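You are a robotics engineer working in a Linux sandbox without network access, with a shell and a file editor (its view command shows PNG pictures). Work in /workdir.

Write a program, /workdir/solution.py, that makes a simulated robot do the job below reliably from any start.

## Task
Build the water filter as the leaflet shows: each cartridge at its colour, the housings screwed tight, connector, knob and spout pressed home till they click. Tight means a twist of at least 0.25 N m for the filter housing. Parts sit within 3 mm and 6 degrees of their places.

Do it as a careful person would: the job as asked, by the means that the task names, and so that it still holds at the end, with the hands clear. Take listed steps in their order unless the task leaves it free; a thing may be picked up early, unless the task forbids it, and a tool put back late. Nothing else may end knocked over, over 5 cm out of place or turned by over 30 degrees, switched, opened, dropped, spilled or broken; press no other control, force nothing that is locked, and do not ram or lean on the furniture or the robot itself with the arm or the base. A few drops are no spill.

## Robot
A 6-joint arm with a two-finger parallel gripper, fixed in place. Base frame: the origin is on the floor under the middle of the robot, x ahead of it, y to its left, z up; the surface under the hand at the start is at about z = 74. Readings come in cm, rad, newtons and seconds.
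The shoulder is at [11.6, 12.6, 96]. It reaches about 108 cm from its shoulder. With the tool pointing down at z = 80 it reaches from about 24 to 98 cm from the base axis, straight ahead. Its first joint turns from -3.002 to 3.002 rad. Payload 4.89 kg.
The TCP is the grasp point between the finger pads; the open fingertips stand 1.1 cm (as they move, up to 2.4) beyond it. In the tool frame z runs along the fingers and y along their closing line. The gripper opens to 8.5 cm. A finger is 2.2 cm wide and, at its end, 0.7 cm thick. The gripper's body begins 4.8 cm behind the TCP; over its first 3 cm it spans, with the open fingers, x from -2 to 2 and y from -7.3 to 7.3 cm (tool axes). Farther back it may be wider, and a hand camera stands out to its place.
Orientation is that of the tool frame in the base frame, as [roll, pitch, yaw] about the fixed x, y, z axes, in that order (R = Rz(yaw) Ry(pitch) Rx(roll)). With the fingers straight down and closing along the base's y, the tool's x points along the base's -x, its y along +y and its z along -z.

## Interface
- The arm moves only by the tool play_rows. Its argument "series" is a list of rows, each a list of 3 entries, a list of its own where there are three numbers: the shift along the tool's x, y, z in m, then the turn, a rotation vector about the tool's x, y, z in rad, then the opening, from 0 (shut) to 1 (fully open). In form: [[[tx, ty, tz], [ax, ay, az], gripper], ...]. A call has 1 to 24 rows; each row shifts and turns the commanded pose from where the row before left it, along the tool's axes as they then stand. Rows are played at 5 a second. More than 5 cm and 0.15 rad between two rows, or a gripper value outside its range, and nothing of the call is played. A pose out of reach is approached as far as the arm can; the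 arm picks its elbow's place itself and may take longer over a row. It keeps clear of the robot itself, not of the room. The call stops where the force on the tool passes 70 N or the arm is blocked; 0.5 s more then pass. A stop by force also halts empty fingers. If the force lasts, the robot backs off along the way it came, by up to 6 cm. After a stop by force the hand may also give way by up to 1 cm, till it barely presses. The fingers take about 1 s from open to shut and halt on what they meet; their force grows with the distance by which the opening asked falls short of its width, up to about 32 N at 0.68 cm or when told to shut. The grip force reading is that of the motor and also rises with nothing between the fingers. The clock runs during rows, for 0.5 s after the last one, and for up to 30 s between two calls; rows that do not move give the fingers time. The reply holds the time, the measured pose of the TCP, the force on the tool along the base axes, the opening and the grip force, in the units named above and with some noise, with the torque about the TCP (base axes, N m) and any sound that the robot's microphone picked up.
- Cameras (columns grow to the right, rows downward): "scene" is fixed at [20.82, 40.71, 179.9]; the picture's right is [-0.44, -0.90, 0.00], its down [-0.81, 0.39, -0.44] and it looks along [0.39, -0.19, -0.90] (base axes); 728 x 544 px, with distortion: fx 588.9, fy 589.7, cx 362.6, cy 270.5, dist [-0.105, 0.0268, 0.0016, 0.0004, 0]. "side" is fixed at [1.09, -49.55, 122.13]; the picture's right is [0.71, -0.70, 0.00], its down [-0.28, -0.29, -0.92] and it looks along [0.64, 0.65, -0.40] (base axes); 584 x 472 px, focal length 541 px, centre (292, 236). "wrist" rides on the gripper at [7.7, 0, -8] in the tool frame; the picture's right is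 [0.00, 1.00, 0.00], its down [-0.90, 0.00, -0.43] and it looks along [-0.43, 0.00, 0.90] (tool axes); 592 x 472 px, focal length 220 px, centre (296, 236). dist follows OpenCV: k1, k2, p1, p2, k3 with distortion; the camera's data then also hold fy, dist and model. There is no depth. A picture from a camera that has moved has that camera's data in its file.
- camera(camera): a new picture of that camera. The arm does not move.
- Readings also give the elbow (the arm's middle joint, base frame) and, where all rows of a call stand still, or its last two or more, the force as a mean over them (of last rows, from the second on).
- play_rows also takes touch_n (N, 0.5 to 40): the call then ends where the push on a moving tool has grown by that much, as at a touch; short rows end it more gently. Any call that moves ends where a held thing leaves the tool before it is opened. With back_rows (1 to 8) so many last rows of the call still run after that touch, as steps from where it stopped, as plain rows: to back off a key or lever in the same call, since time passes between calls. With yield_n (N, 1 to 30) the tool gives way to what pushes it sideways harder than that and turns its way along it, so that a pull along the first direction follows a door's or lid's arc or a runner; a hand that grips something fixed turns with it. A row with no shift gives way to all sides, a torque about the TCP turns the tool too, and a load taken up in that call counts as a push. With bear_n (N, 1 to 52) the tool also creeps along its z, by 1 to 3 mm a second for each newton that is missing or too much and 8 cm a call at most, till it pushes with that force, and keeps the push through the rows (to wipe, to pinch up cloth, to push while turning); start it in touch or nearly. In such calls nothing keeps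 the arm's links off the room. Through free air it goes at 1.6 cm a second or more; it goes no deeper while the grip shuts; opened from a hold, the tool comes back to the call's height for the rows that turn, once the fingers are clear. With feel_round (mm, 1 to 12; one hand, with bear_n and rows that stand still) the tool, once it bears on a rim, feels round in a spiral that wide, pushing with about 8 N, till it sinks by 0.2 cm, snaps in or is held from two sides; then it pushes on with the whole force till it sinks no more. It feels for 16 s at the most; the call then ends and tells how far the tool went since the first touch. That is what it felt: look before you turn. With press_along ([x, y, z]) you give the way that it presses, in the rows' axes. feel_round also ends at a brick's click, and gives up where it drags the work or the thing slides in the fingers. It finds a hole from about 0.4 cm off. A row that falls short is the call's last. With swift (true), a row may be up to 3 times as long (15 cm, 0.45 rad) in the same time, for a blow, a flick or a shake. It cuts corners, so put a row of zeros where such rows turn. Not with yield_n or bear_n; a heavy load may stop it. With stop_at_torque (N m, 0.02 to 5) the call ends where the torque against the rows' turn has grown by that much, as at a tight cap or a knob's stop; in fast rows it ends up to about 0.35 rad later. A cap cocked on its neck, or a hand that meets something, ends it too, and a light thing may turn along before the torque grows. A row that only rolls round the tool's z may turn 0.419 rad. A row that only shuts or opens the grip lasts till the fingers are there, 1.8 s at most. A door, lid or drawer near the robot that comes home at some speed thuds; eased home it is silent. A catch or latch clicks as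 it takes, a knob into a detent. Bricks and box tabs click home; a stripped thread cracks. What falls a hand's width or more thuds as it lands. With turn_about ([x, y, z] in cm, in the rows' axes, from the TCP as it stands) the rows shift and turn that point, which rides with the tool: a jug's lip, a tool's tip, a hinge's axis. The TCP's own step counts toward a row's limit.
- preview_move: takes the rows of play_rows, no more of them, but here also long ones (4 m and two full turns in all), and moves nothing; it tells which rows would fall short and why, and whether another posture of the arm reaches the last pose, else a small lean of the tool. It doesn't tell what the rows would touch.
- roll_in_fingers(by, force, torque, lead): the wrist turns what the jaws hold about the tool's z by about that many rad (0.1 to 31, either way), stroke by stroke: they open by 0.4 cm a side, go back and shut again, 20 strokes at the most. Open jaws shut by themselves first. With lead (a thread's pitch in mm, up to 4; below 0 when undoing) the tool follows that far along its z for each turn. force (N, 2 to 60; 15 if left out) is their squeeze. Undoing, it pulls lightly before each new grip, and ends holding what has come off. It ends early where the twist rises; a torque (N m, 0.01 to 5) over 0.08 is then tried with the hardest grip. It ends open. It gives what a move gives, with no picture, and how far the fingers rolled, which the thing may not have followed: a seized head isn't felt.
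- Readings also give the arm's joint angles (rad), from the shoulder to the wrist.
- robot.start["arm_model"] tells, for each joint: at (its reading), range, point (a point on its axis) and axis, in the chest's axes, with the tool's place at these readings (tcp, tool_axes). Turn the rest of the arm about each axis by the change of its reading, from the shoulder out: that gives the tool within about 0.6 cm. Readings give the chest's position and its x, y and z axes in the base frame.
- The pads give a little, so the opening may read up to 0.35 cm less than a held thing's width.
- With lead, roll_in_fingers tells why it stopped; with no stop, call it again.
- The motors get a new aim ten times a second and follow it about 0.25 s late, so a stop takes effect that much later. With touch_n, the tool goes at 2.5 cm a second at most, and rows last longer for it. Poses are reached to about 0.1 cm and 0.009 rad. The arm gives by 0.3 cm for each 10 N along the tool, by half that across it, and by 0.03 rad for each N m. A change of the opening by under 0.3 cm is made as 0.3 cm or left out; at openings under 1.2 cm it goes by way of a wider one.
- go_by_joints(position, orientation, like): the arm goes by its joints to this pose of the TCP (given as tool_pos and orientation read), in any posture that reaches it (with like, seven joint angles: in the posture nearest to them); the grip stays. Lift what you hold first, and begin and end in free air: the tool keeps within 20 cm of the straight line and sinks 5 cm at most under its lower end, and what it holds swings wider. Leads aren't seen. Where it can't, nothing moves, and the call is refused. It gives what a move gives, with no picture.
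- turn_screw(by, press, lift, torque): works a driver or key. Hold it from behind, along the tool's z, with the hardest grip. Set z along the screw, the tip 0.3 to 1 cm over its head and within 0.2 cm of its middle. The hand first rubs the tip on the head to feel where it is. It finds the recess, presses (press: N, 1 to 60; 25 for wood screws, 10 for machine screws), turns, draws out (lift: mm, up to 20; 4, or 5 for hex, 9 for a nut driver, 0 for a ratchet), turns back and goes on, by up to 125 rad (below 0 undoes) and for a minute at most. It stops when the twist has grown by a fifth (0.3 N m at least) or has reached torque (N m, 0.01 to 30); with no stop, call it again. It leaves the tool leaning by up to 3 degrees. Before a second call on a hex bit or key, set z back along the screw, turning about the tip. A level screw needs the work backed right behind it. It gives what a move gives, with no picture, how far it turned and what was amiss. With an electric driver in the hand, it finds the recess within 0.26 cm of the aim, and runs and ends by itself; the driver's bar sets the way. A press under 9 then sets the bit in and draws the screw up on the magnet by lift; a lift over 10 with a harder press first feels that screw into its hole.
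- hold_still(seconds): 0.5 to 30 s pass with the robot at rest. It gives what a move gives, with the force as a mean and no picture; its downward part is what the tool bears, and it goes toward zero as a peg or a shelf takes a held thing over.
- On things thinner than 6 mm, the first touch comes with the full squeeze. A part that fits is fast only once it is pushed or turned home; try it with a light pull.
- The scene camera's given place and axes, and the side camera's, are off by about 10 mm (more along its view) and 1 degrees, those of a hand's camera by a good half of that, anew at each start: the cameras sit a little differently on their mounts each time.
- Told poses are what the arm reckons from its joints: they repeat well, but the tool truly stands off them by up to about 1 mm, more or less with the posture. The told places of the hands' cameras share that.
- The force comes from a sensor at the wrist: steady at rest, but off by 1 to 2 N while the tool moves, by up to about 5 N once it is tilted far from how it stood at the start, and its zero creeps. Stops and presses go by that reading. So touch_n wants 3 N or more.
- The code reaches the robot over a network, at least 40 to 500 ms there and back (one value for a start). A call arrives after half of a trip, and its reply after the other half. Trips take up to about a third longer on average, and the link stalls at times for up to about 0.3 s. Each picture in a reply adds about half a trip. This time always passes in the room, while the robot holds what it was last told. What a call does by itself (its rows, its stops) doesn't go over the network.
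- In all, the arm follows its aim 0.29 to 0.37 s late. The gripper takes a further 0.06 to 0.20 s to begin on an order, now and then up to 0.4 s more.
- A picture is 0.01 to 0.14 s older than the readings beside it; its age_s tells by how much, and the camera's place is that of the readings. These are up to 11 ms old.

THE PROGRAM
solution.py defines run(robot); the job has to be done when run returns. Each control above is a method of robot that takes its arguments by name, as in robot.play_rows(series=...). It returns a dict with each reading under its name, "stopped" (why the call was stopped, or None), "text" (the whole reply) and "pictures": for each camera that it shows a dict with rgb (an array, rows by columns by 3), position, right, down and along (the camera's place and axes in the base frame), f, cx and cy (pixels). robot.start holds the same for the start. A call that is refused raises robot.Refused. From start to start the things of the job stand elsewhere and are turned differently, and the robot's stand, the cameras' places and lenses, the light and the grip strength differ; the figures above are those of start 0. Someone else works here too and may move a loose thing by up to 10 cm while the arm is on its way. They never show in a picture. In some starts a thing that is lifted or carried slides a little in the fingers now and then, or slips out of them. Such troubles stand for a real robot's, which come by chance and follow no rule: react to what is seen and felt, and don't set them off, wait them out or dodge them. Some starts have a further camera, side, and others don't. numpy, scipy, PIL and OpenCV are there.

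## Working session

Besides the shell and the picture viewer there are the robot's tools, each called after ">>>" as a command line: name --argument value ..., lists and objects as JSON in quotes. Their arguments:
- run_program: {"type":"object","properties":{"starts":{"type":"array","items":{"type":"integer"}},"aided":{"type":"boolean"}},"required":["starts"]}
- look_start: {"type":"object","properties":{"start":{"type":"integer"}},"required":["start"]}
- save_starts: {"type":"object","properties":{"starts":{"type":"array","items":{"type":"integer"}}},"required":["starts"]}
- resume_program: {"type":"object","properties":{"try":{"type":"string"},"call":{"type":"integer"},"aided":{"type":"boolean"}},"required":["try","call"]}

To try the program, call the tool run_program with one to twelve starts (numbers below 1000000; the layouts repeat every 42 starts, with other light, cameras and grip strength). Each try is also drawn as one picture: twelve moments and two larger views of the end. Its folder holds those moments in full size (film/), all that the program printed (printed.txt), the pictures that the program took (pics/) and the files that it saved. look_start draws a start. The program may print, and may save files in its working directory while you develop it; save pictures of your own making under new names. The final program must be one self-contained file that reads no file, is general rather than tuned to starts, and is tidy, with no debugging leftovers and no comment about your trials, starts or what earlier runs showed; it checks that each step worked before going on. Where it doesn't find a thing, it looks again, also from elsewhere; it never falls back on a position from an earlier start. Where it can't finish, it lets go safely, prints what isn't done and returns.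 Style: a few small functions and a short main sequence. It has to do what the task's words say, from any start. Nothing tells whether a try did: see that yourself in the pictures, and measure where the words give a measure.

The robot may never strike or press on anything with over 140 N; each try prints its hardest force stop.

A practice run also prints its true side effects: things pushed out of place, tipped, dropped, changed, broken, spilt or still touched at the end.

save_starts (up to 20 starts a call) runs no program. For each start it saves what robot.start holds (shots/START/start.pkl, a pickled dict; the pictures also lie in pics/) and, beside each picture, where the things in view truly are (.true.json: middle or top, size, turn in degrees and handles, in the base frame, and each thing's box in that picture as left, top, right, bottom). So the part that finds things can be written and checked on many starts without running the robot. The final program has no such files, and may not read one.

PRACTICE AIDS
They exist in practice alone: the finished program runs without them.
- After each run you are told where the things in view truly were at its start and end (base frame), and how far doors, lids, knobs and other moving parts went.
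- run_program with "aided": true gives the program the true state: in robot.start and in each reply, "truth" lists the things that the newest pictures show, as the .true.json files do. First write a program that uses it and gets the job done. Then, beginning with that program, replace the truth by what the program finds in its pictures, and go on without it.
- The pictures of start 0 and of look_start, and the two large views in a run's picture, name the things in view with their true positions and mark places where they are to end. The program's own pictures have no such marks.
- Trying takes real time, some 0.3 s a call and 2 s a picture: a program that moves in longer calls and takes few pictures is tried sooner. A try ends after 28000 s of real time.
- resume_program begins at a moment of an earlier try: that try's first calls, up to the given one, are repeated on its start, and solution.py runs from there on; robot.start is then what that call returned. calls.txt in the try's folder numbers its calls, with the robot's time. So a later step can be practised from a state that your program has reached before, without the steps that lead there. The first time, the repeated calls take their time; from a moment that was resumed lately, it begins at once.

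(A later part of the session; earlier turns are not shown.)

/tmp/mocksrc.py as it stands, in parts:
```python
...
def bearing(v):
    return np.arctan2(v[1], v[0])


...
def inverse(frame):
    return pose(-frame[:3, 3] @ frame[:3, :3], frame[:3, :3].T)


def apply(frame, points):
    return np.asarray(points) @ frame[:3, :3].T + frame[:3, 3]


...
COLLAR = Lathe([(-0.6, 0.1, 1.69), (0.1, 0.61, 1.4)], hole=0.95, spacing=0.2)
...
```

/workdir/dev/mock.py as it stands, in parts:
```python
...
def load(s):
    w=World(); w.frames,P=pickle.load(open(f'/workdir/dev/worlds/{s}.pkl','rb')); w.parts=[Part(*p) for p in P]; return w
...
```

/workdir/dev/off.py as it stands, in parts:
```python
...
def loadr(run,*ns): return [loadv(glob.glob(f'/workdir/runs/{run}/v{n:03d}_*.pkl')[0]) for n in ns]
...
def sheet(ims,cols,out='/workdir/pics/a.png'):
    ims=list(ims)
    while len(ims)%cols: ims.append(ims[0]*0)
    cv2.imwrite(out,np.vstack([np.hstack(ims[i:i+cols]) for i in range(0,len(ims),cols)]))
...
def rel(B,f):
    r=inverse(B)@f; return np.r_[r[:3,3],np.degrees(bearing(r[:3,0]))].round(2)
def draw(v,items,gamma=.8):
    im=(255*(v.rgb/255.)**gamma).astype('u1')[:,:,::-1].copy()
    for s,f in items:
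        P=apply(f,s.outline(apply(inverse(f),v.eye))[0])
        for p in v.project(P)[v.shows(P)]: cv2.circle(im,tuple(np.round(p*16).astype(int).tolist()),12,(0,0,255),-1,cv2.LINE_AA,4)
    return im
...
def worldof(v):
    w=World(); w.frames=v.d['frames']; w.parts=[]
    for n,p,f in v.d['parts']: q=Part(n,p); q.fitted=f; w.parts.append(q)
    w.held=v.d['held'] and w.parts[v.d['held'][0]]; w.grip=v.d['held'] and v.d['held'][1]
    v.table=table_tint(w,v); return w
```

```bash
cd /workdir; cat dev/hooks.py dev/off.py dev/mk.sh lg.sh dev/sub.py
```

```text
import pickle, time, traceback, functools
np.set_printoptions(suppress=True, linewidth=200)
LOG=open('log.txt','w'); JOB=[None]; SHOT=[0]; TAG=['']; CAM=[{}]
def fmt(x):
    if isinstance(x,np.ndarray): return '['+' '.join(f'{v:.2f}' for v in x.ravel())+']'
    return f'{x:.2f}' if isinstance(x,(float,np.floating)) else str(x)
def log(*a): print(*map(fmt,a),file=LOG,flush=True)
def now(): return JOB[0].arm.reply['t']
def loc(p): return apply(inverse(JOB[0].world.frames['base']),p)
def deg(a,b): return float(np.degrees(angle_between(a,b)))
TRUE={'housing':'filter housing','seal':'housing seal','spout':'filter spout'}
def true_of(part):
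    L=[t for t in CAM[0].get('truth') or [] if TRUE.get(part.name,part.name) in t['name']]
    if not L: return ''
    c=apply(part.pose,[0,-2.8,8]) if part.name=='spout' else part.place
    t=min(L,key=lambda t:np.linalg.norm(np.array(t['centre'])-c))
    return 'err'+fmt((c-t['centre'])@JOB[0].world.frames['base'][:3,:3])+f" t{deg(part.axis,Z):.0f}/{t['tilt']}"
def wrap(name,after=None,before=None,cls=None):
    f=getattr(cls,name) if cls else globals()[name]
    @functools.wraps(f)
    def g(*a,**k):
        old=TAG[0]
        if not cls: TAG[0]=name
        pre=before(*a,**k) if before else None
        try: r=f(*a,**k)
        except Exception as e:
            if not getattr(e,'told',0): e.told=1; log(now(),'SETBACK',name,e if isinstance(e,Setback) else traceback.format_exc()); print(int(now()),'' if isinstance(e,Setback) else 'BUG',str(e)[:70])
            raise
        finally: TAG[0]=old
        if after: after(r,pre,*a,**k)
        return r
    setattr(cls,name,g) if cls else globals().__setitem__(name,g)
def saved(v,pre,job):
    SHOT[0]+=1; p=dict(CAM[0]['pictures']['wrist']); p['rgb']=cv2.imencode('.png',p['rgb'])[1]
    w=job.world
    pickle.dump(dict(pic=p,mount=job.mount,tool=job.arm.pose,opening=job.arm.opening,truth=CAM[0].get('truth'),new=1,t=now(),frames=w.frames,
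        parts=[(q.name,q.pose,bool(q.fitted)) for q in w.parts],held=job.held and (w.parts.index(job.held),job.grip)),open(f'v{SHOT[0]:03d}_{TAG[0]}.pkl','wb'))
HELD=[None,0]
ERR=open('err.txt','w')
def played(r,pre,arm,poses,**k):
    print(arm.reply['t'],TAG[0],len(poses),*k,bool(r),fmt(poses[-1][:3,3]-pre[:3,3]),fmt(arm.pose[:3,3]-poses[-1][:3,3]),(turn_vector(arm.pose[:3,:3]@poses[-1][:3,:3].T)*1000).round(0),file=ERR,flush=True)
    job=JOB[0]; CAM[0]=dict(CAM[0],truth=arm.reply.get('truth'))
    if job and job.held and arm.reply.get('truth'):
        part=job.held; c=apply(arm.pose@job.grip,[0,-2.8,8] if part.name=='spout' else [0,0,0]); L=[t for t in arm.reply['truth'] if TRUE.get(part.name,part.name) in t['name']]
        if L:
            t=min(L,key=lambda t:np.linalg.norm(np.array(t['centre'])-c)); q=apply(inverse(arm.pose),np.array(t['centre']))
            if HELD[0] is part and np.linalg.norm(q-HELD[1])>0.3: log(arm.reply['t'],'SLID',TAG[0],part.name,q-HELD[1],'tilt',t['tilt'],'/',deg((arm.pose@job.grip)[:3,2],Z),'w',arm.opening,'down',-arm.pose[2,:3])
            HELD[:]=part,q
    elif job and not job.held: HELD[0]=None
    if k and (r or 'touch_n' not in k or TAG[0] in('insert',)) or r:
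        p=arm.reply; extra=[l[:(28 if "changed by as much" in l else 150)] for l in p['text'].split('\n') if l and not l.startswith(('t:','tool_pos','orient','contact','wrist_t','opening','gripper_f','joint','elbow','chest','mean f'))]
        log('   ',p['t'],TAG[0],*[f'{a[:5]}={b}' for a,b in k.items() if a!='press_along'],'at',loc(arm.pose[:3,3]),'F',np.array(p['contact_force']),'Tz',p['wrist_torque'][2],'w',p['opening'],*extra)
wrap('__init__',lambda r,p,job,robot:JOB.__setitem__(0,job),cls=Job); wrap('snap',saved,cls=Job); wrap('play',played,lambda arm,*a,**k:arm.aim,cls=Arm)
wrap('calibrate',lambda r,p,job,*a:log(now(),'cal',r[1],job.mount[:3,3]))
wrap('take_stock',lambda r,p,job:log(now(),'stock',job.mount[:3,3],list(job.world.frames),*[f'{q.name[:4]}{q.score:.2f}' for q in job.world.parts]))
wrap('inspect',lambda r,p,job,part,*a:log(now(),f'#{SHOT[0]} inspect',part.name,bool(r),part.score,loc(part.place),'moved',part.place-p,true_of(part)),lambda job,part,*a:part.place.copy())
wrap('plan_grasp',lambda g,p,w,part,st:log(now(),'grasp',round(time.process_time()-p),'s cost',g.cost,*([] if g.tool is None else ['slant',np.degrees(np.arctan2(g.grip[0,2],-g.grip[2,2])),'lean',deg(g.tool[:3,2],-Z),'gap',g.gap,'seats',g.seats,'roll',roll_of(g.tool)])),lambda *a:time.process_time())
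wrap('pick',lambda r,p,job,g,v:log(now(),'picked w',job.arm.opening,'f',job.arm.reply['gripper_force'],job.grip[:3,3]-g.grip[:3,3]))
SCORE=[0]
def ex(name,guess,views,*a,_f=examine,**k):
    r=_f(name,guess,views,*a,**k); SCORE.append(r); return r
examine=ex
def fg(r,p,job,view): log(now(),f'#{SHOT[0]} inhand',SCORE[p[1]].score,max(q.score for q in SCORE[p[1]+1:]),job.grip[:3,3]-p[0][:3,3],'deg',deg(job.grip[:3,2],p[0][:3,2]),true_of(job.held))
wrap('follow_grip',fg,lambda job,view:(job.grip.copy(),len(SCORE)))
MATCH=[0]
def ft(*a,_f=fit,**k):
    r=_f(*a,**k); MATCH[0]=r[1]; return r
fit=ft
wrap('follow_base',lambda r,p,job,*a,**k:log(now(),'base',float(MATCH[0]),(inverse(p)@job.world.frames['base'])[:3,3],np.degrees(bearing((inverse(p)@job.world.frames['base'])[:3,0]))),lambda job,*a,**k:job.world.frames['base'])
wrap('insert',lambda r,p,job,st,goal,sp:log(now(),'inserted' if r else 'NOT INSERTED','short',short_of(job,goal),((job.arm.pose@job.grip)[:3,3]-goal[:3,3])[:2]))
wrap('sits_right',lambda r,p,job,st,part,v:log(now(),f'#{SHOT[0]}','SITS' if r else 'SITS NOT',st.name,SCORE[-1].score,loc(SCORE[-1].place)-st.home,'deg',deg(SCORE[-1].axis,Z),true_of(part)))
wrap('fit_part',lambda r,p,job,st:log(now(),'DONE',st.name,true_of([q for q in job.world.parts if q.fitted is st][0]),'\n'))
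wrap('tap_in',lambda r,p,job,st,goal:log(now(),'tapped in' if r else 'NOT TAPPED IN','short',short_of(job,goal),((job.arm.pose@job.grip)[:3,3]-goal[:3,3])@pad_axes(job.arm.pose)))
wrap('insert_spout',lambda r,p,job,st,goal:log(now(),'inserted' if r else 'NOT INSERTED','short',short_of(job,goal)))
for n in ('audit','draw_out','put_aside','find_base','survey','search_near','search_everywhere','refind_base','recover','set_down','screw','drop_seal','line_up','let_go','find_loose','fetch','press_seal','nudge','poke','take','withdraw'):
    wrap(n,None,(lambda n:lambda *a,**k:log(now(),n) if n not in('find_loose','take','poke','fetch','let_go','line_up','draw_out') else None)(n))
_run=run
class Spy:
    def __init__(s,r): s.r=r
    def __getattr__(s,n): return getattr(s.r,n)
    def camera(s,**k): CAM[0]=s.r.camera(**k); return CAM[0]
def run(robot):
    robot=Spy(robot)
    try: _run(robot); print('end',int(now()),'cpu',int(time.process_time()))
    except Exception: log(traceback.format_exc()); print(traceback.format_exc()[-300:])
import sys,glob,pickle,os
sys.path.insert(0,'/workdir')
for f in sorted(glob.glob('/workdir/dev/src/*.py')): exec(open(f).read())
np.set_printoptions(suppress=True,precision=3,linewidth=170)
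def loadv(f):
    d=pickle.load(open(f,'rb')); p=dict(d['pic']); p['rgb']=cv2.imdecode(p['rgb'],1)
    v=View(p,d['tool'],d['mount'] if 'new' in d else inverse(d['tool'])@camera_pose(p)@d['mount'],d['opening']); v.truth=d.get('truth'); v.off=d.get('off'); v.name=f; v.d=d; return v
def loadr(run,*ns): return [loadv(glob.glob(f'/workdir/runs/{run}/v{n:03d}_*.pkl')[0]) for n in ns]
def tru(v,name,near=None):
    L=[t for t in v.truth if name in t['name']]
    if near is not None: L.sort(key=lambda t:np.linalg.norm(np.array(t['centre'])-near))
    return L
def onz(v,px,z):
    d=v.pose[:3,:3]@np.r_[(np.array(px)-v.centre)/v.focal,1]; return v.eye+d*(z-v.eye[2])/d[2]
def tri(vs,pxs):
    A=np.zeros((3,3));b=np.zeros(3)
    for v,px in zip(vs,pxs):
        d=unit(v.pose[:3,:3]@np.r_[(np.array(px)-v.centre)/v.focal,1]); M=np.eye(3)-np.outer(d,d); A+=M; b+=M@v.eye
    return np.linalg.solve(A,b)
def crop(v,items,size=400,pad=12,dots=True,gamma=.7):
    P=[apply(f,s.outline(apply(inverse(f),v.eye))[0]) for s,f in items]; P=np.vstack(P); px=v.project(P)
    c=(px.max(0)+px.min(0))/2; h=(px.max(0)-px.min(0)).max()/2+pad; k=size/(2*h)
    M=np.array([[k,0,size/2-k*c[0]],[0,k,size/2-k*c[1]]])
    im=cv2.warpAffine((255*(v.rgb/255.)**gamma).astype('u1'),M,(size,size),flags=cv2.INTER_CUBIC)[:,:,::-1].copy()
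    if dots:
        for p,ok in zip(px,v.shows(P)):
            if ok: cv2.circle(im,tuple(np.round((M@np.r_[p,1])*16).astype(int).tolist()),14,(0,255,255),-1,cv2.LINE_AA,4)
    return im
def sheet(ims,cols,out='/workdir/pics/a.png'):
    ims=list(ims)
    while len(ims)%cols: ims.append(ims[0]*0)
    cv2.imwrite(out,np.vstack([np.hstack(ims[i:i+cols]) for i in range(0,len(ims),cols)]))
def dimfit(make,p0,sd,cases,slack,reaches=(4,3,2,2,1.5,1.5,1.2)):
    """cases: list of [frame, views]; alternates pose and dimensions jointly by finite differences"""
    p=np.array(p0,float); sd=np.array(sd,float); f0=[c[0].copy() for c in cases]; tot=np.zeros(len(p)+6*len(cases))
    S=np.diag(1/np.square(np.r_[sd,np.concatenate([c[2] if len(c)>2 else slack for c in cases])]))
    from scipy.spatial import cKDTree
    for reach in reaches:
        sh=make(p); shs=[make(p+0.01*e) for e in np.eye(len(p))]; O=[];W=[];J=[]
        for ci,c in enumerate(cases):
            f=c[0]
            for v in c[1]:
                eye=apply(inverse(f),v.eye); P,T,Ou,pol=sh.outline(eye); seen=v.shows(apply(f,P))
                if seen.sum()<5: continue
                o,w,sl=edge_equations(sh,f,v,reach); P=P[seen]; mv=sl[:,:3]@f[:3,:3]
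                j=np.zeros((len(o),len(tot))); j[:,len(p)+6*ci:len(p)+6*ci+6]=sl[:,:6]
                for k,s2 in enumerate(shs):
                    P2,T2=s2.outline(eye)[:2]; d,ix=cKDTree(np.c_[P2,T2]).query(np.c_[P,T[seen]]); D=P2[ix]-P; D-=T2[ix]*(D*T2[ix]).sum(1)[:,None]
                    j[:,k]=np.where(np.linalg.norm(D,axis=1)<0.025,(D*mv).sum(1)/0.01,0)
                O.append(o);W.append(w);J.append(j)
        O,W,J=map(np.concatenate,(O,W,J)); ch=np.zeros(len(tot))
        for sc in np.array([1,.5,.3,.3])*reach:
            t=.5*W/(1+((O-J@ch)/sc)**2)**2; H=J.T@(J*t[:,None])+S; ch=np.linalg.solve(H,J.T@(t*O)-S@tot)
        tot+=ch; p=p+ch[:len(p)]
        for ci,c in enumerate(cases):
            d=ch[len(p)+6*ci:][:6]; c[0]=pose(c[0][:3,3]+d[:3],turn(d[3:])@c[0][:3,:3])
    print('dims',p,'sd',np.sqrt(np.diag(np.linalg.inv(H)))[:len(p)],'match',round(np.mean(W*(abs(O-J@ch)<.9)),2))
    return p
def loadrun(d,pat='*'): return [loadv(f) for f in sorted(glob.glob(f'{d}/v*_{pat}.pkl'))]
def rundir(s): return sorted(glob.glob(f'/workdir/runs/*_start{s}'))[-1]
def truths(V):
    T={}
    for v in V:
        for t in v.truth or []: T[(t['name'],tuple(t['centre']))]=t
    return list(T.values())
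def basepose(T):
    b=[t for t in T if 'base' in t['name']][0]; return pose([*b['centre'][:2],TABLE],turn(np.radians(b['yaw'])*Z))
def mosaic(V,F,x0,x1,y0,y1,k,z=0.5):
    xs,ys=np.meshgrid(np.arange(x0,x1,1/k),np.arange(y1,y0,-1/k)); P=apply(F,np.stack([xs,ys,0*xs+z],-1))
    best=np.full(xs.shape,1e9); out=np.zeros((*xs.shape,3),'u1')
    for v in V:
        px=v.project(P); d=np.linalg.norm(P-v.eye,axis=-1)+1e9*~(v.shows(P)&(px[...,1]<400)); m=d<best; best[m]=d[m]
        out[m]=(255*sample(v.image,px)**1.5).clip(0,255).astype('u1')[m]
    return out[:,:,::-1].copy()
def survey(s):
    V=loadrun(rundir(s)); T=truths(V); B=basepose(T)
    B=fit(Wire(*NECK_RIMS,*SMALL_RIMS),B,V[:4],[1,1,.15,.003,.003,.05],(3,2,1.5,1.5))[0]
    return V,T,B
def rel(B,f):
    r=inverse(B)@f; return np.r_[r[:3,3],np.degrees(bearing(r[:3,0]))].round(2)
def draw(v,items,gamma=.8):
    im=(255*(v.rgb/255.)**gamma).astype('u1')[:,:,::-1].copy()
    for s,f in items:
        P=apply(f,s.outline(apply(inverse(f),v.eye))[0])
        for p in v.project(P)[v.shows(P)]: cv2.circle(im,tuple(np.round(p*16).astype(int).tolist()),12,(0,0,255),-1,cv2.LINE_AA,4)
    return im
_S={}
def survey(s):
    if s in _S: return _S[s]
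    V=loadrun(rundir(s)); T=truths(V); B=basepose(T)
    B,m,mount=fit(Wire(*NECK_RIMS,*SMALL_RIMS),B,V,[1,1,.15,.003,.003,.05],(5,4,4,3,3,2,1.5,1.5),V[0].d['mount'])
    return V,T,B
NAME={'filter housing':'housing','housing seal':'seal','hose connector':'connector','spout collar':'collar','filter spout':'spout'}
def kindof(t):
    n=t['name']; return NAME.get(n,'cap' if 'cap' in n else n)
def furnish(V,B):
    w=World(); w.frames['base']=B; yaws=np.arange(-.4,.41,.025)
    for n,lo,hi in (('seal board',(-45,-15),(-20,25)),('spout board',(20,-15),(45,25)),('leaflet',(-20,6),(20,30)),('basket',(45,-15),(72,25)),('wall',(-80,0),(-46,1))):
        w.frames[n]=find_wire(FURNISHINGS[n][0],V,Plan(B,lo,hi,.4),yaws)[0]
    return w
def scene(s):
    V,T,B=survey(s); f=f'/tmp/w{s}.pkl'
    if os.path.exists(f): w=World(); w.frames=pickle.load(open(f,'rb'))
    else: w=furnish(V,B); pickle.dump(w.frames,open(f,'wb'))
    for v in V: v.table=table_tint(w,v)
    o=B[:3,3]-basepose(T)[:3,3]
    G=[(kindof(t),np.array(t['centre'])+o,t['tilt']) for t in T if 'base' not in t['name']]+[('knob',apply(w.frames['spout board'],[-5,-1,1.9]),0)]
    return V,G,w
def worldof(v):
    w=World(); w.frames=v.d['frames']; w.parts=[]
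    for n,p,f in v.d['parts']: q=Part(n,p); q.fitted=f; w.parts.append(q)
    w.held=v.d['held'] and w.parts[v.d['held'][0]]; w.grip=v.d['held'] and v.d['held'][1]
    v.table=table_tint(w,v); return w
#!/bin/bash
# mk.sh [experiment]: dev build with logging hooks
cd /workdir; cat dev/src/*.py $@ dev/hooks.py > solution.py; python3 -c "import ast;ast.parse(open('solution.py').read())"; python3 -m pyflakes solution.py 2>/dev/null | head
#!/bin/bash
# lg.sh run start from to : compact log between sim times
awk -v a=$3 -v b=$4 '$1+0>=a && $1+0<=b' runs/$1_start$2/log.txt | grep -v -E "^[0-9.]+ base 0.[5-9]|^$" | sed 's/stopped in row [0-9]*: the force.*/STOP/; s/the tool went since the first touch/went/; s/stopped in row [0-9]*: it sank.*/SANK/; s/stopped in row [0-9]*: the torque.*/TORQ/' | cut -c1-${5:-150}
def sub(f,a,b):
    f='/workdir/dev/'+(f if '.' in f else 'src/'+{'geo':'10_geometry','arm':'20_arm','vis':'30_vision','sha':'35_shapes','fin':'40_find','wor':'45_world','pla':'50_plan','loo':'60_look','wrk':'70_work'}[f]+'.py')
    s=open(f).read(); assert s.count(a)==1,(f,s.count(a),a); open(f,'w').write(s.replace(a,b))
```

```bash
cd /workdir; grep -n "SETBACK" runs/018_start21/log.txt | head -20; grep -n -i "collar" runs/018_start21/log.txt | head -30; tail -50 runs/018_start21/log.txt | cut -c1-170
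```

```text
254:897.60 SETBACK pick the fingers did not get the collar
258:932.40 SETBACK pick the fingers did not get the collar
262:953.80 SETBACK pick the collar is no longer there
266:979.20 SETBACK pick the fingers did not get the collar
270:1003.40 SETBACK pick the fingers did not get the collar
274:1022.60 SETBACK pick the fingers did not get the collar
278:1046.40 SETBACK pick the fingers did not get the collar
282:1065.70 SETBACK pick the fingers did not get the collar
252:886.20 #120 inspect collar True 0.82 [25.26 -28.36 0.71] moved [0.03 0.01 0.04] err[0.03 -0.00 0.08] t0/0
254:897.60 SETBACK pick the fingers did not get the collar
256:909.80 #123 inspect collar True 0.33 [11.36 1.42 4.01] moved [29.12 15.23 3.36] err[-22.97 27.99 3.36] t128/0
258:932.40 SETBACK pick the fingers did not get the collar
260:940.80 #126 inspect collar True 0.39 [9.36 0.99 6.08] moved [-0.53 1.97 2.07] err[-24.97 27.55 5.43] t119/0
262:953.80 SETBACK pick the collar is no longer there
264:963.10 #129 inspect collar True 0.58 [7.13 3.72 4.49] moved [2.63 2.35 -1.58] err[-27.20 30.29 3.84] t101/0
266:979.20 SETBACK pick the fingers did not get the collar
268:986.80 #132 inspect collar True 0.58 [8.01 4.01 4.44] moved [0.32 -0.86 -0.05] err[-26.32 30.57 3.79] t94/0
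270:1003.40 SETBACK pick the fingers did not get the collar
272:1011.20 #135 inspect collar True 0.58 [7.65 4.03 4.49] moved [0.00 0.35 0.04] err[-26.67 30.59 3.84] t94/0
274:1022.60 SETBACK pick the fingers did not get the collar
276:1030.50 #138 inspect collar True 0.56 [8.71 4.02 4.60] moved [0.04 -1.06 0.11] err[-25.61 30.58 3.95] t94/0
278:1046.40 SETBACK pick the fingers did not get the collar
280:1054.00 #141 inspect collar True 0.60 [7.39 4.01 4.56] moved [-0.07 1.32 -0.04] err[-26.93 30.58 3.91] t94/0
282:1065.70 SETBACK pick the fingers did not get the collar
    836.00 insert bear_=25 feel_=3 at [16.02 -1.79 5.17] F [0.60 0.30 1.50] Tz 0.01 w 2.68 the tool went since the first touch: [-0.02, -0.05, -1.38] heard: snap stopped 
836.00 inserted short -0.42 [-0.00 -0.03]
838.90 base 0.95 [0.03 0.01 -0.00] -0.10
838.90 DONE knob  

842.60 #114 inspect connector True 0.88 [22.70 -7.66 2.02] moved [-0.08 0.14 0.04] err[-0.03 0.12 0.10] t90/90
842.60 grasp 3 s cost 9.92 slant -50.00 lean 43.47 gap 1.50 seats True roll 0.12
853.70 picked w 1.76 f 35.90 [-0.00 0.00 -0.05]
862.40 #116 inhand 0.60 0.59 [0.06 -0.00 0.05] deg 0.67 err[-0.03 -0.15 0.12] t1/0
862.40 base 0.89 [0.02 -0.04 -0.02] 0.20
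865.30 #117 inhand 0.65 0.64 [-0.00 -0.00 0.01] deg 0.17 err[-0.05 -0.15 0.20] t0/1
865.30 base 0.92 [-0.01 -0.02 0.03] -0.02
    869.80 insert touch=4 at [-17.14 -1.98 6.79] F [-0.40 -2.60 1.70] Tz 0.25 w 1.76 stopped in row 6: the force 
    873.20 insert bear_=25 feel_=3 at [-17.17 -2.06 5.59] F [0.20 -1.40 2.10] Tz 0.24 w 1.76 the tool went since the first touch: [-0.06, 0.03, -1.23] heard: snap stopped
873.20 inserted short -0.00 [-0.06 0.01]
876.10 base 0.99 [0.02 0.00 0.00] 0.07
876.10 DONE connector err[0.01 -0.07 0.09] t0/0 

886.20 #120 inspect collar True 0.82 [25.26 -28.36 0.71] moved [0.03 0.01 0.04] err[0.03 -0.00 0.08] t0/0
886.20 grasp 2 s cost 6.05 slant 28.00 lean 28.00 gap 1.50 seats True roll 0.05
897.60 SETBACK pick the fingers did not get the collar
897.60 recover
909.80 #123 inspect collar True 0.33 [11.36 1.42 4.01] moved [29.12 15.23 3.36] err[-22.97 27.99 3.36] t128/0
909.80 grasp 11 s cost 94.39 slant -160.00 lean 32.22 gap 1.50 seats False roll -1.16
932.40 SETBACK pick the fingers did not get the collar
932.40 recover
940.80 #126 inspect collar True 0.39 [9.36 0.99 6.08] moved [-0.53 1.97 2.07] err[-24.97 27.55 5.43] t119/0
940.80 grasp 5 s cost 29.30 slant -90.00 lean 31.86 gap 1.50 seats False roll 1.07
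953.80 SETBACK pick the collar is no longer there
953.80 recover
963.10 #129 inspect collar True 0.58 [7.13 3.72 4.49] moved [2.63 2.35 -1.58] err[-27.20 30.29 3.84] t101/0
963.10 grasp 4 s cost 29.64 slant 110.00 lean 11.32 gap 1.50 seats False roll 0.19
979.20 SETBACK pick the fingers did not get the collar
979.20 recover
986.80 #132 inspect collar True 0.58 [8.01 4.01 4.44] moved [0.32 -0.86 -0.05] err[-26.32 30.57 3.79] t94/0
986.80 grasp 3 s cost 28.60 slant 110.00 lean 24.82 gap 1.50 seats False roll -0.16
1003.40 SETBACK pick the fingers did not get the collar
1003.40 recover
1011.20 #135 inspect collar True 0.58 [7.65 4.03 4.49] moved [0.00 0.35 0.04] err[-26.67 30.59 3.84] t94/0
1011.20 grasp 3 s cost 28.67 slant 110.00 lean 25.08 gap 1.50 seats False roll -0.16
1022.60 SETBACK pick the fingers did not get the collar
1022.60 recover
1030.50 #138 inspect collar True 0.56 [8.71 4.02 4.60] moved [0.04 -1.06 0.11] err[-25.61 30.58 3.95] t94/0
1030.50 grasp 3 s cost 28.43 slant 110.00 lean 20.96 gap 1.50 seats False roll -0.10
1046.40 SETBACK pick the fingers did not get the collar
1046.40 recover
1054.00 #141 inspect collar True 0.60 [7.39 4.01 4.56] moved [-0.07 1.32 -0.04] err[-26.93 30.58 3.91] t94/0
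1054.00 grasp 3 s cost 28.63 slant 110.00 lean 15.83 gap 1.50 seats False roll 0.09
1065.70 SETBACK pick the fingers did not get the collar
1065.70 withdraw
```

```bash
cd /workdir; grep -n "SETBACK" runs/018_start78/log.txt | head -20; tail -42 runs/018_start78/log.txt | cut -c1-170
```

```text
156:481.40 SETBACK set_down a move was cut short (stopped in row 24: the held thing left the tool; the commanded pose is now the measured one)
207:677.40 SETBACK line_up a move was cut short (stopped in row 6: the held thing left the tool; the commanded pose is now the measured one)
226:742.50 SETBACK line_up a move was cut short (stopped in row 9: the held thing left the tool; the commanded pose is now the measured one)
282:985.90 SETBACK pick the fingers did not get the connector
286:1017.20 SETBACK pick the fingers did not get the connector
290:1044.80 SETBACK pick the fingers did not get the connector
294:1070.10 SETBACK pick the fingers did not get the connector
298:1099.10 SETBACK pick the fingers did not get the connector
302:1125.80 SETBACK pick the fingers did not get the connector
306:1149.70 SETBACK pick the fingers did not get the connector
310:1174.70 SETBACK pick the fingers did not get the connector
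944.70 #131 inhand 0.89 0.88 [-0.01 -0.00 -0.01] deg 0.61 
944.70 base 0.91 [-0.04 0.04 0.00] 0.01
947.60 #132 inhand 0.90 0.90 [-0.00 0.00 0.00] deg 0.22 
947.60 base 0.86 [0.00 0.03 0.00] 0.02
    950.50 insert touch=4 at [16.06 -1.78 6.53] F [-0.40 1.10 0.90] Tz 0.03 w 2.65 stopped in row 5: the force 
    953.10 insert bear_=25 feel_=3 at [16.09 -1.85 5.55] F [0.90 0.60 0.60] Tz 0.03 w 2.65 the tool went since the first touch: [-0.02, -0.07, -0.98] heard: snap stopped 
953.10 inserted short 0.07 [-0.00 -0.11]
955.90 base 0.94 [0.01 -0.02 -0.00] -0.17
955.90 DONE knob  

961.80 #135 inspect connector True 0.66 [-16.88 -0.63 5.18] moved [-0.57 0.43 0.66] err[-46.31 3.23 3.20] t16/90
961.80 grasp 12 s cost 1.86 slant 0.00 lean 15.82 gap 1.50 seats True roll 1.21
985.90 SETBACK pick the fingers did not get the connector
985.90 recover
994.50 #138 inspect connector True 0.63 [-16.81 -0.51 4.53] moved [0.14 0.02 -0.64] err[-46.23 3.35 2.56] t16/90
994.50 grasp 13 s cost 3.14 slant 0.00 lean 15.54 gap 1.50 seats True roll 1.93
1017.20 SETBACK pick the fingers did not get the connector
1017.20 recover
1027.00 #141 inspect connector True 0.67 [-16.81 -0.49 4.64] moved [0.01 0.01 0.11] err[-46.23 3.36 2.67] t16/90
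1027.00 grasp 9 s cost 2.44 slant 0.00 lean 16.07 gap 1.50 seats True roll 1.08
1044.80 SETBACK pick the fingers did not get the connector
1044.80 recover
1053.30 #144 inspect connector True 0.58 [-16.77 -0.37 4.83] moved [0.11 0.05 0.18] err[-46.20 3.48 2.85] t0/90
1053.30 grasp 7 s cost 1.68 slant -10.00 lean 10.00 gap 1.50 seats True roll 1.29
1070.10 SETBACK pick the fingers did not get the connector
1070.10 recover
1079.10 #147 inspect connector True 0.66 [-16.80 -0.43 4.55] moved [-0.06 -0.01 -0.28] err[-46.23 3.43 2.57] t15/90
1079.10 grasp 11 s cost 3.12 slant -0.00 lean 14.61 gap 1.50 seats True roll 1.15
1099.10 SETBACK pick the fingers did not get the connector
1099.10 recover
1107.90 #150 inspect connector True 0.68 [-16.81 -0.45 4.57] moved [-0.02 -0.01 0.02] err[-46.24 3.41 2.59] t16/90
1107.90 grasp 8 s cost 2.70 slant -0.00 lean 15.97 gap 1.50 seats True roll 1.41
1125.80 SETBACK pick the fingers did not get the connector
1125.80 recover
1134.80 #153 inspect connector True 0.57 [-16.75 -0.38 4.83] moved [0.09 -0.00 0.26] err[-46.17 3.47 2.86] t0/90
1134.80 grasp 6 s cost 1.68 slant -10.00 lean 10.00 gap 1.50 seats True roll 1.29
1149.70 SETBACK pick the fingers did not get the connector
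1149.70 recover
1158.80 #156 inspect connector True 0.58 [-16.75 -0.33 4.83] moved [0.04 0.03 0.00] err[-46.17 3.53 2.86] t0/90
1158.80 grasp 7 s cost 1.70 slant -10.00 lean 10.00 gap 1.50 seats True roll 1.29
1174.70 SETBACK pick the fingers did not get the connector
1174.70 withdraw
```

```bash
cd /workdir/dev; cat > m60.py <<'E'
from off import *
V=loadr('018_start21',119,120,121,122,123)
ims=[]
for v in V:
    w=worldof(v); c=[p for p in w.parts if p.name=='collar'][0]
    print(v.name,v.d['t'],c.place,[ (t['centre']) for t in v.truth if 'collar' in t['name']])
    ims.append(cv2.resize(draw(v,[(COLLAR,c.pose)]),None,fx=.8,fy=.8))
sheet(ims,3)
E
timeout 100 python3 m60.py; grep -n -i "conn" ../runs/018_start78/log.txt | head -5 | cut -c1-330; grep -n -E "search_|survey" ../runs/018_start78/log.txt
```

```text
/workdir/runs/018_start21/v119_inspect.pkl 880.7 [31.571  2.767 74.64 ] [[31.6, 2.8, 74.6]]
/workdir/runs/018_start21/v120_inspect.pkl 886.2 [31.571  2.767 74.64 ] [[31.6, 2.8, 74.6]]
/workdir/runs/018_start21/v121_pick.pkl 892.2 [31.601  2.772 74.676] [[31.6, 2.8, 74.6]]
/workdir/runs/018_start21/v122_inspect.pkl 904.2 [31.601  2.772 74.676] [[33.8, -6.2, 74.6]]
/workdir/runs/018_start21/v123_inspect.pkl 909.8 [31.601  2.772 74.676] [[33.8, -6.2, 74.6]]
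4:36.10 stock [7.27 -0.83 -8.48] ['base', 'seal board', 'spout board', 'leaflet', 'basket', 'wall'] hous0.79 hous0.78 hous0.78 sedi0.77 carb0.82 mine0.85 cap0.90 cap0.89 cap0.88 seal0.91 seal0.90 seal0.87 knob0.88 conn0.89 coll0.83 spou0.63
280:961.80 #135 inspect connector True 0.66 [-16.88 -0.63 5.18] moved [-0.57 0.43 0.66] err[-46.31 3.23 3.20] t16/90
282:985.90 SETBACK pick the fingers did not get the connector
284:994.50 #138 inspect connector True 0.63 [-16.81 -0.51 4.53] moved [0.14 0.02 -0.64] err[-46.23 3.35 2.56] t16/90
286:1017.20 SETBACK pick the fingers did not get the connector
3:14.20 survey
159:484.10 search_near
210:680.40 search_near
228:745.50 search_near
```

View /workdir/pics/a.png

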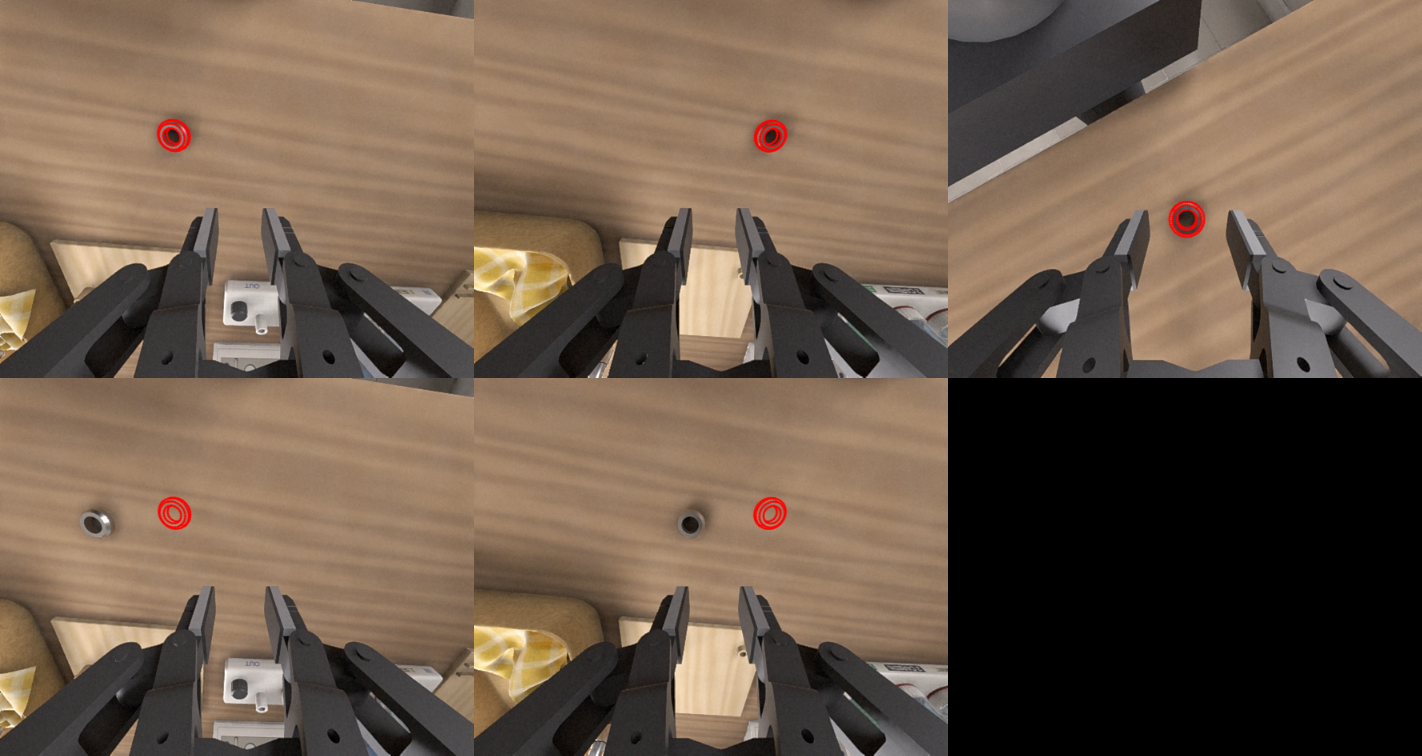

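```bash
cd /workdir/dev; cat > m61.py <<'E'
from off import *
import sys
run,name=sys.argv[1:3]
last=None
for f in sorted(glob.glob(f'/workdir/runs/{run}/v*.pkl')):
    d=pickle.load(open(f,'rb')); P=[p[:3,3].round(1).tolist() for n,p,ft in d['parts'] if n==name]
    T=[t['centre'] for t in d.get('truth') or [] if name in t['name']]
    if (P,T)!=last and T: print(os.path.basename(f),d['t'],P,T); last=(P,T)
E
timeout 100 python3 m61.py 018_start78 connector | head -20; cd ..; ./lg.sh 018 78 660 760 140 | head -40
```

```text
v001_find_base.pkl 3.7 [] [[59.6, 24.0, 75.9]]
v015_inspect.pkl 68.8 [[59.7, 23.9, 76.0]] [[59.6, 24.0, 75.9]]
v074_line_up.pkl 381.1 [[59.7, 23.9, 76.0]] [[59.1, 23.0, 75.9]]
v120_refind_base.pkl 769.7 [[31.7, 59.6, 78.4]] [[59.1, 23.0, 75.9]]
v136_pick.pkl 981.4 [[31.1, 60.0, 79.0]] [[59.1, 23.0, 75.9]]
v139_pick.pkl 1012.5 [[31.3, 60.1, 78.4]] [[59.1, 23.0, 75.9]]
v142_pick.pkl 1040.3 [[31.3, 60.1, 78.5]] [[59.1, 23.0, 75.9]]
v145_pick.pkl 1065.5 [[31.4, 60.1, 78.7]] [[59.1, 23.0, 75.9]]
v148_pick.pkl 1094.7 [[31.3, 60.1, 78.4]] [[59.1, 23.0, 75.9]]
v154_pick.pkl 1145.3 [[31.4, 60.1, 78.7]] [[59.1, 23.0, 75.9]]
665.50 #101 inspect housing True 0.72 [-12.00 -21.17 4.97] moved [-0.12 -0.20 -0.21] err[0.05 0.02 -0.08] t0/0
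665.50 grasp 1 s cost 1.92 slant 0.00 lean 0.01 gap 1.50 seats True roll -0.07
673.60 picked w 5.33 f 35.60 [0.05 0.00 -0.02]
677.40 SLID line_up housing [4.18 3.69 13.33] tilt 51 / 0.29 w 4.09 down [-0.00 0.00 1.00]
    677.40 line_up at [-7.16 -15.30 22.91] F [-0.10 0.80 0.30] Tz 0.00 w 4.09 heard: thud stopped in row 6: the held thing left the tool; th
677.40 SETBACK line_up a move was cut short (stopped in row 6: the held thing left the tool; the commanded pose is now the measured one)
677.40 recover
678.30 SLID recover housing [-0.89 -2.02 2.47] tilt 91 / 0.12 w 4.09 down [0.00 0.00 1.00]
680.40 search_near
687.00 audit
687.00 refind_base
692.50 #108 SITS cap 0.86 [0.00 0.02 0.13] deg 0.61 err[0.05 -0.08 -0.10] t0/0
698.50 #110 inspect housing True 0.85 [-8.11 -18.91 2.98] moved [0.02 0.06 0.01] err[-0.02 0.03 -0.00] t91/91
698.50 grasp 2 s cost 14.74 slant -35.00 lean 56.49 gap 1.50 seats False roll 0.57
711.50 picked w 5.33 f 35.80 [-0.01 0.00 0.04]
713.50 set_down
719.90 #112 inhand 0.79 0.78 [-0.03 0.01 -0.05] deg 0.39 err[-0.02 -0.00 0.02] t1/0
    722.80 set_down touch=3 at [-12.07 -21.24 8.35] F [-0.80 -1.40 0.40] Tz 0.09 w 5.33 STOP
730.50 #114 inspect housing True 0.69 [-12.00 -20.93 5.00] moved [0.03 0.02 -0.14] err[-0.01 0.04 -0.09] t0/0
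730.50 grasp 1 s cost 1.92 slant 0.00 lean 0.02 gap 1.50 seats True roll -0.08
738.30 picked w 5.27 f 35.50 [0.05 0.00 -0.02]
742.50 SLID line_up housing [-8.59 1.61 11.84] tilt 0 / 0.19 w 4.12 down [0.00 -0.00 1.00]
    742.50 line_up at [-1.41 -8.55 24.27] F [-1.10 0.70 0.70] Tz -0.01 w 4.12 heard: thud stopped in row 9: the held thing left the tool; th
742.50 SETBACK line_up a move was cut short (stopped in row 9: the held thing left the tool; the commanded pose is now the measured one)
742.50 recover
745.50 search_near
752.00 audit
752.00 refind_base
```

```bash
cd /workdir; ./lg.sh 018 18 1250 1500 170 | head -60; ls runs/018_start18 | grep -E "^v1[6-9]|^v2" | tr '\n' ' ' | cut -c1-1500
```

```text
    1256.30 insert bear_=25 feel_=3 at [-17.09 -1.82 5.98] F [3.00 1.20 -1.60] Tz -0.07 w 1.79 went: [-0.06, -0.04, -0.19] heard: snap SANK
1256.30 inserted short 0.07 [-0.02 -0.02]
1259.80 DONE connector err[-0.09 -0.05 0.05] t0/0 
1267.40 #157 inspect collar True 0.71 [12.33 -17.38 0.71] moved [0.02 0.00 0.02] err[-0.08 -0.02 0.07] t0/0
1267.40 grasp 5 s cost 2.95 slant -0.00 lean 0.00 gap 1.50 seats True roll 0.08
1282.20 picked w 3.26 f 28.00 [0.01 0.00 0.01]
1289.70 #159 inhand 0.64 0.64 [0.01 -0.00 -0.00] deg 0.40 err[-0.09 0.06 0.11] t1/0
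1293.20 #160 inhand 0.66 0.65 [-0.00 -0.00 -0.03] deg 0.65 err[-0.06 0.04 0.08] t0/0
    1297.60 insert touch=4 at [11.95 1.62 6.73] F [0.60 -0.40 0.70] Tz -0.01 w 3.26
    1299.60 insert touch=4 at [11.99 1.63 5.43] F [0.00 -0.40 0.70] Tz -0.03 w 3.26 STOP
1299.60 inserted short 0.13 [0.03 -0.04]
1302.90 #161 SITS collar 0.67 [0.00 0.07 0.13] deg 1.12 err[-0.12 0.06 -0.01] t0/0
1302.90 DONE collar err[-0.12 0.06 -0.01] t0/0 
1310.50 #163 inspect spout True 0.56 [40.45 -4.71 1.02] moved [0.12 0.19 0.07] err[-0.16 0.04 -0.15] t4/4
1310.50 grasp 1 s cost 2.63 slant -28.00 lean 32.14 gap 1.50 seats True roll -0.61
1321.30 picked w 1.15 f 28.30 [-0.04 0.00 -0.01]
1326.30 SLID line_up spout [16.27 -4.37 11.19] tilt 96 / 0.83 w 0.00 down [0.48 0.00 0.88]
    1326.30 line_up at [16.40 -0.13 24.47] F [1.50 0.10 1.30] Tz -0.05 w 0.00 heard: thud stopped in row 9: the held thing left the tool; the commanded pose is now the me
1326.30 SETBACK line_up a move was cut short (stopped in row 9: the held thing left the tool; the commanded pose is now the measured one)
1326.30 recover
1327.50 SLID recover spout [-0.18 0.27 0.33] tilt 94 / 0.83 w 0.00 down [0.48 0.00 0.88]
1330.20 search_near
1339.40 audit
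1339.40 refind_base
1375.60 search_everywhere
1375.60 survey
1406.10 SETBACK find_loose the spout was not found
1406.10 recover
1424.40 search_everywhere
1424.40 survey
1450.30 SETBACK find_loose the spout was not found
1450.30 recover
1467.70 search_everywhere
1467.70 survey
1495.50 SETBACK find_loose the spout was not found
1495.50 recover
v160_line_up.pkl v161_fit_part.pkl v162_inspect.pkl v163_inspect.pkl v164_pick.pkl v165_search_near.pkl v166_search_near.pkl v167_search_near.pkl v168_search_near.pkl v169_refind_base.pkl v170_refind_base.pkl v171_survey.pkl v172_survey.pkl v173_survey.pkl v174_survey.pkl v175_survey.pkl v176_survey.pkl v177_survey.pkl v178_survey.pkl v179_survey.pkl v180_survey.pkl v181_survey.pkl v182_survey.pkl v183_survey.pkl v184_survey.pkl v185_survey.pkl v186_survey.pkl v187_survey.pkl v188_survey.pkl v189_survey.pkl v190_survey.pkl v191_survey.pkl v192_survey.pkl v193_survey.pkl v194_survey.pkl v195_survey.pkl v196_survey.pkl v197_survey.pkl v198_survey.pkl v199_survey.pkl v200_survey.pkl v201_survey.pkl v202_survey.pkl v203_survey.pkl v204_survey.pkl v205_survey.pkl v206_survey.pkl v207_survey.pkl v208_survey.pkl v209_survey.pkl v210_survey.pkl v211_survey.pkl v212_survey.pkl v213_survey.pkl v214_survey.pkl v215_survey.pkl v216_survey.pkl v217_survey.pkl v218_survey.pkl v219_survey.pkl v220_survey.pkl v221_survey.pkl v222_survey.pkl v223_survey.pkl v224_survey.pkl v225_survey.pkl v226_survey.pkl v227_survey.pkl v228_survey.pkl v229_survey.pkl v230_survey.pkl v231_survey.pkl v232_survey.pkl v233_survey.pkl v234_survey.pkl v235_survey.pkl v236_survey.pkl v237_survey.pkl v238_survey.pkl v239_survey.pkl v240_survey.pkl 
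```

```bash
cd /workdir; ./lg.sh 018 55 680 1100 170 | head -50; ls runs/018_start55 | grep -E "^v1[0-9]" | tr '\n' ' ' | cut -c1-900
```

```text
    680.80 screw bear_=12 stop_=0.15 at [-2.71 0.06 11.90] F [-2.00 -6.10 12.30] Tz 0.17 w 5.33
    681.80 screw bear_=12 at [-2.71 0.06 11.90] F [-2.20 -6.70 13.20] Tz 0.27 w 5.33
    682.70 screw bear_=12 at [-2.72 0.06 11.90] F [-1.80 -7.20 12.20] Tz 0.33 w 5.33
    683.60 screw bear_=12 at [-2.72 0.06 11.89] F [-2.20 -6.80 11.80] Tz 0.43 w 5.33
    684.60 screw bear_=12 at [-2.72 0.06 11.89] F [-1.60 -6.70 9.90] Tz 0.47 w 5.33
688.50 DONE housing err[-0.08 -0.06 -0.11] t0/0 
695.20 #96 inspect housing True 0.74 [31.89 18.25 2.74] moved [0.05 -0.01 -0.04] err[-0.05 0.05 -0.04] t91/91
695.20 grasp 1 s cost 16.38 slant 57.00 lean 37.01 gap 1.50 seats False roll 1.08
706.90 picked w 5.35 f 38.80 [-0.02 0.00 0.10]
709.00 set_down
710.80 SLID set_down housing [10.02 6.32 13.52] tilt 91 / 89.14 w 4.12 down [0.53 -0.18 0.83]
    710.80 set_down at [26.00 14.60 19.43] F [1.30 -1.30 -1.00] Tz 0.05 w 4.12 stopped in row 5: the held thing left the tool; the commanded pose is now the measured one
710.80 SETBACK set_down a move was cut short (stopped in row 5: the held thing left the tool; the commanded pose is now the measured one)
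710.80 recover
713.90 search_near
722.60 audit
722.60 refind_base
747.40 #103 SITS cap 0.89 [0.04 0.10 0.05] deg 1.92 err[-0.04 -0.10 -0.04] t0/0
758.80 #105 inspect housing True 0.58 [24.68 24.34 2.78] moved [0.03 0.00 -0.00] err[-0.03 -0.03 -0.03] t91/91
758.80 grasp 2 s cost inf
776.20 #107 inspect housing True 0.60 [24.68 24.34 2.75] moved [0.01 -0.01 -0.03] err[-0.02 -0.02 -0.06] t91/91
776.20 grasp 2 s cost inf
776.20 nudge
807.90 #109 inspect housing True 0.68 [24.48 27.72 2.71] moved [0.91 0.28 -0.04] err[-0.10 -0.05 0.00] t91/91
807.90 grasp 2 s cost inf
807.90 nudge
838.90 #111 inspect housing True 0.89 [24.58 30.52 2.82] moved [0.36 -0.03 0.11] err[-0.07 -0.05 0.01] t93/91
838.90 grasp 2 s cost inf
838.90 nudge
838.90 SETBACK nudge the housing lies where it can't be gripped
838.90 recover
860.30 #113 inspect housing True 0.86 [24.57 30.51 2.83] moved [-0.01 0.00 0.01] err[-0.07 -0.06 0.02] t93/91
860.30 grasp 2 s cost inf
860.30 nudge
860.30 SETBACK nudge the housing lies where it can't be gripped
860.30 recover
873.90 #115 inspect housing True 0.87 [24.58 30.52 2.82] moved [0.01 -0.00 -0.01] err[-0.07 -0.05 0.01] t93/91
873.90 grasp 2 s cost inf
873.90 nudge
873.90 SETBACK nudge the housing lies where it can't be gripped
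873.90 recover
887.60 #117 inspect housing True 0.89 [24.60 30.50 2.84] moved [-0.01 -0.02 0.02] err[-0.05 -0.06 0.03] t93/91
887.60 grasp 2 s cost inf
887.60 nudge
887.60 SETBACK nudge the housing lies where it can't be gripped
887.60 recover
908.80 #119 inspect housing True 0.82 [24.54 30.50 2.82] moved [-0.00 0.06 -0.02] err[-0.11 -0.07 0.02] t93/91
908.80 grasp 2 s cost inf
908.80 nudge
908.80 SETBACK nudge the housing lies where it can't be gripped
v100_search_near.pkl v101_search_near.pkl v102_refind_base.pkl v103_refind_base.pkl v104_inspect.pkl v105_inspect.pkl v106_inspect.pkl v107_inspect.pkl v108_inspect.pkl v109_inspect.pkl v110_inspect.pkl v111_inspect.pkl v112_inspect.pkl v113_inspect.pkl v114_inspect.pkl v115_inspect.pkl v116_inspect.pkl v117_inspect.pkl v118_inspect.pkl v119_inspect.pkl v120_inspect.pkl v121_inspect.pkl v122_inspect.pkl v123_inspect.pkl 
```

```bash
cd /workdir/dev; cat > m62.py <<'E'
from off import *
ims=[]
for v in loadr('018_start18',165,166,168)+loadr('018_start55',96,104,110):
    w=worldof(v)
    ims.append(cv2.resize((255*(v.rgb/255.)**.8).astype('u1')[:,:,::-1],None,fx=1,fy=1))
sheet(ims,3)
v=loadr('018_start18',165)[0]; w=worldof(v); B=w.frames['base']
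for t in v.truth:
    if 'spout' in t['name']: print(t, apply(inverse(B),np.array(t['centre'])))
for n,f in w.frames.items(): print(n,rel(B,f))
v=loadr('018_start55',110)[0]; w=worldof(v); B=w.frames['base']
for n,f in w.frames.items(): print(n,rel(B,f))
print(B[:3,3],np.degrees(bearing(B[:3,0])))
E
timeout 100 python3 m62.py
```

```text
{'name': 'spout collar', 'centre': [73.5, 6.6, 77.4], 'size': [3.3, 3.3, 1.2], 'yaw': 109.0, 'tilt': 0, 'foot_top_z': [76.8, 78.0]} [12.095  1.543  3.411]
{'name': 'filter spout', 'centre': [61.8, -2.9, 75.1], 'size': [1.6, 7.2, 16.1], 'yaw': 140.0, 'tilt': 94, 'foot_top_z': [73.6, 76.5]} [ 20.564 -10.93    1.145]
base [0. 0. 0. 0.]
seal board [-32.95   2.79  -0.01  -4.79]
spout board [32.85 -2.75  0.   -4.77]
leaflet [ 0.3  11.43  0.12 -4.84]
basket [58.63 -3.81 -0.09 -5.85]
wall [-65.69   0.32   0.03  -5.24]
base [ 0.  0.  0. -0.]
seal board [-32.97   2.8   -0.08  -1.3 ]
spout board [33.04  1.33 -0.1  -1.24]
leaflet [ 0.91 17.08 -0.08  1.35]
basket [58.6   1.48 -0.25 -1.31]
wall [-65.65   0.01   0.02  -1.8 ]
[58.869 23.527 73.956] -88.66526767034817
```

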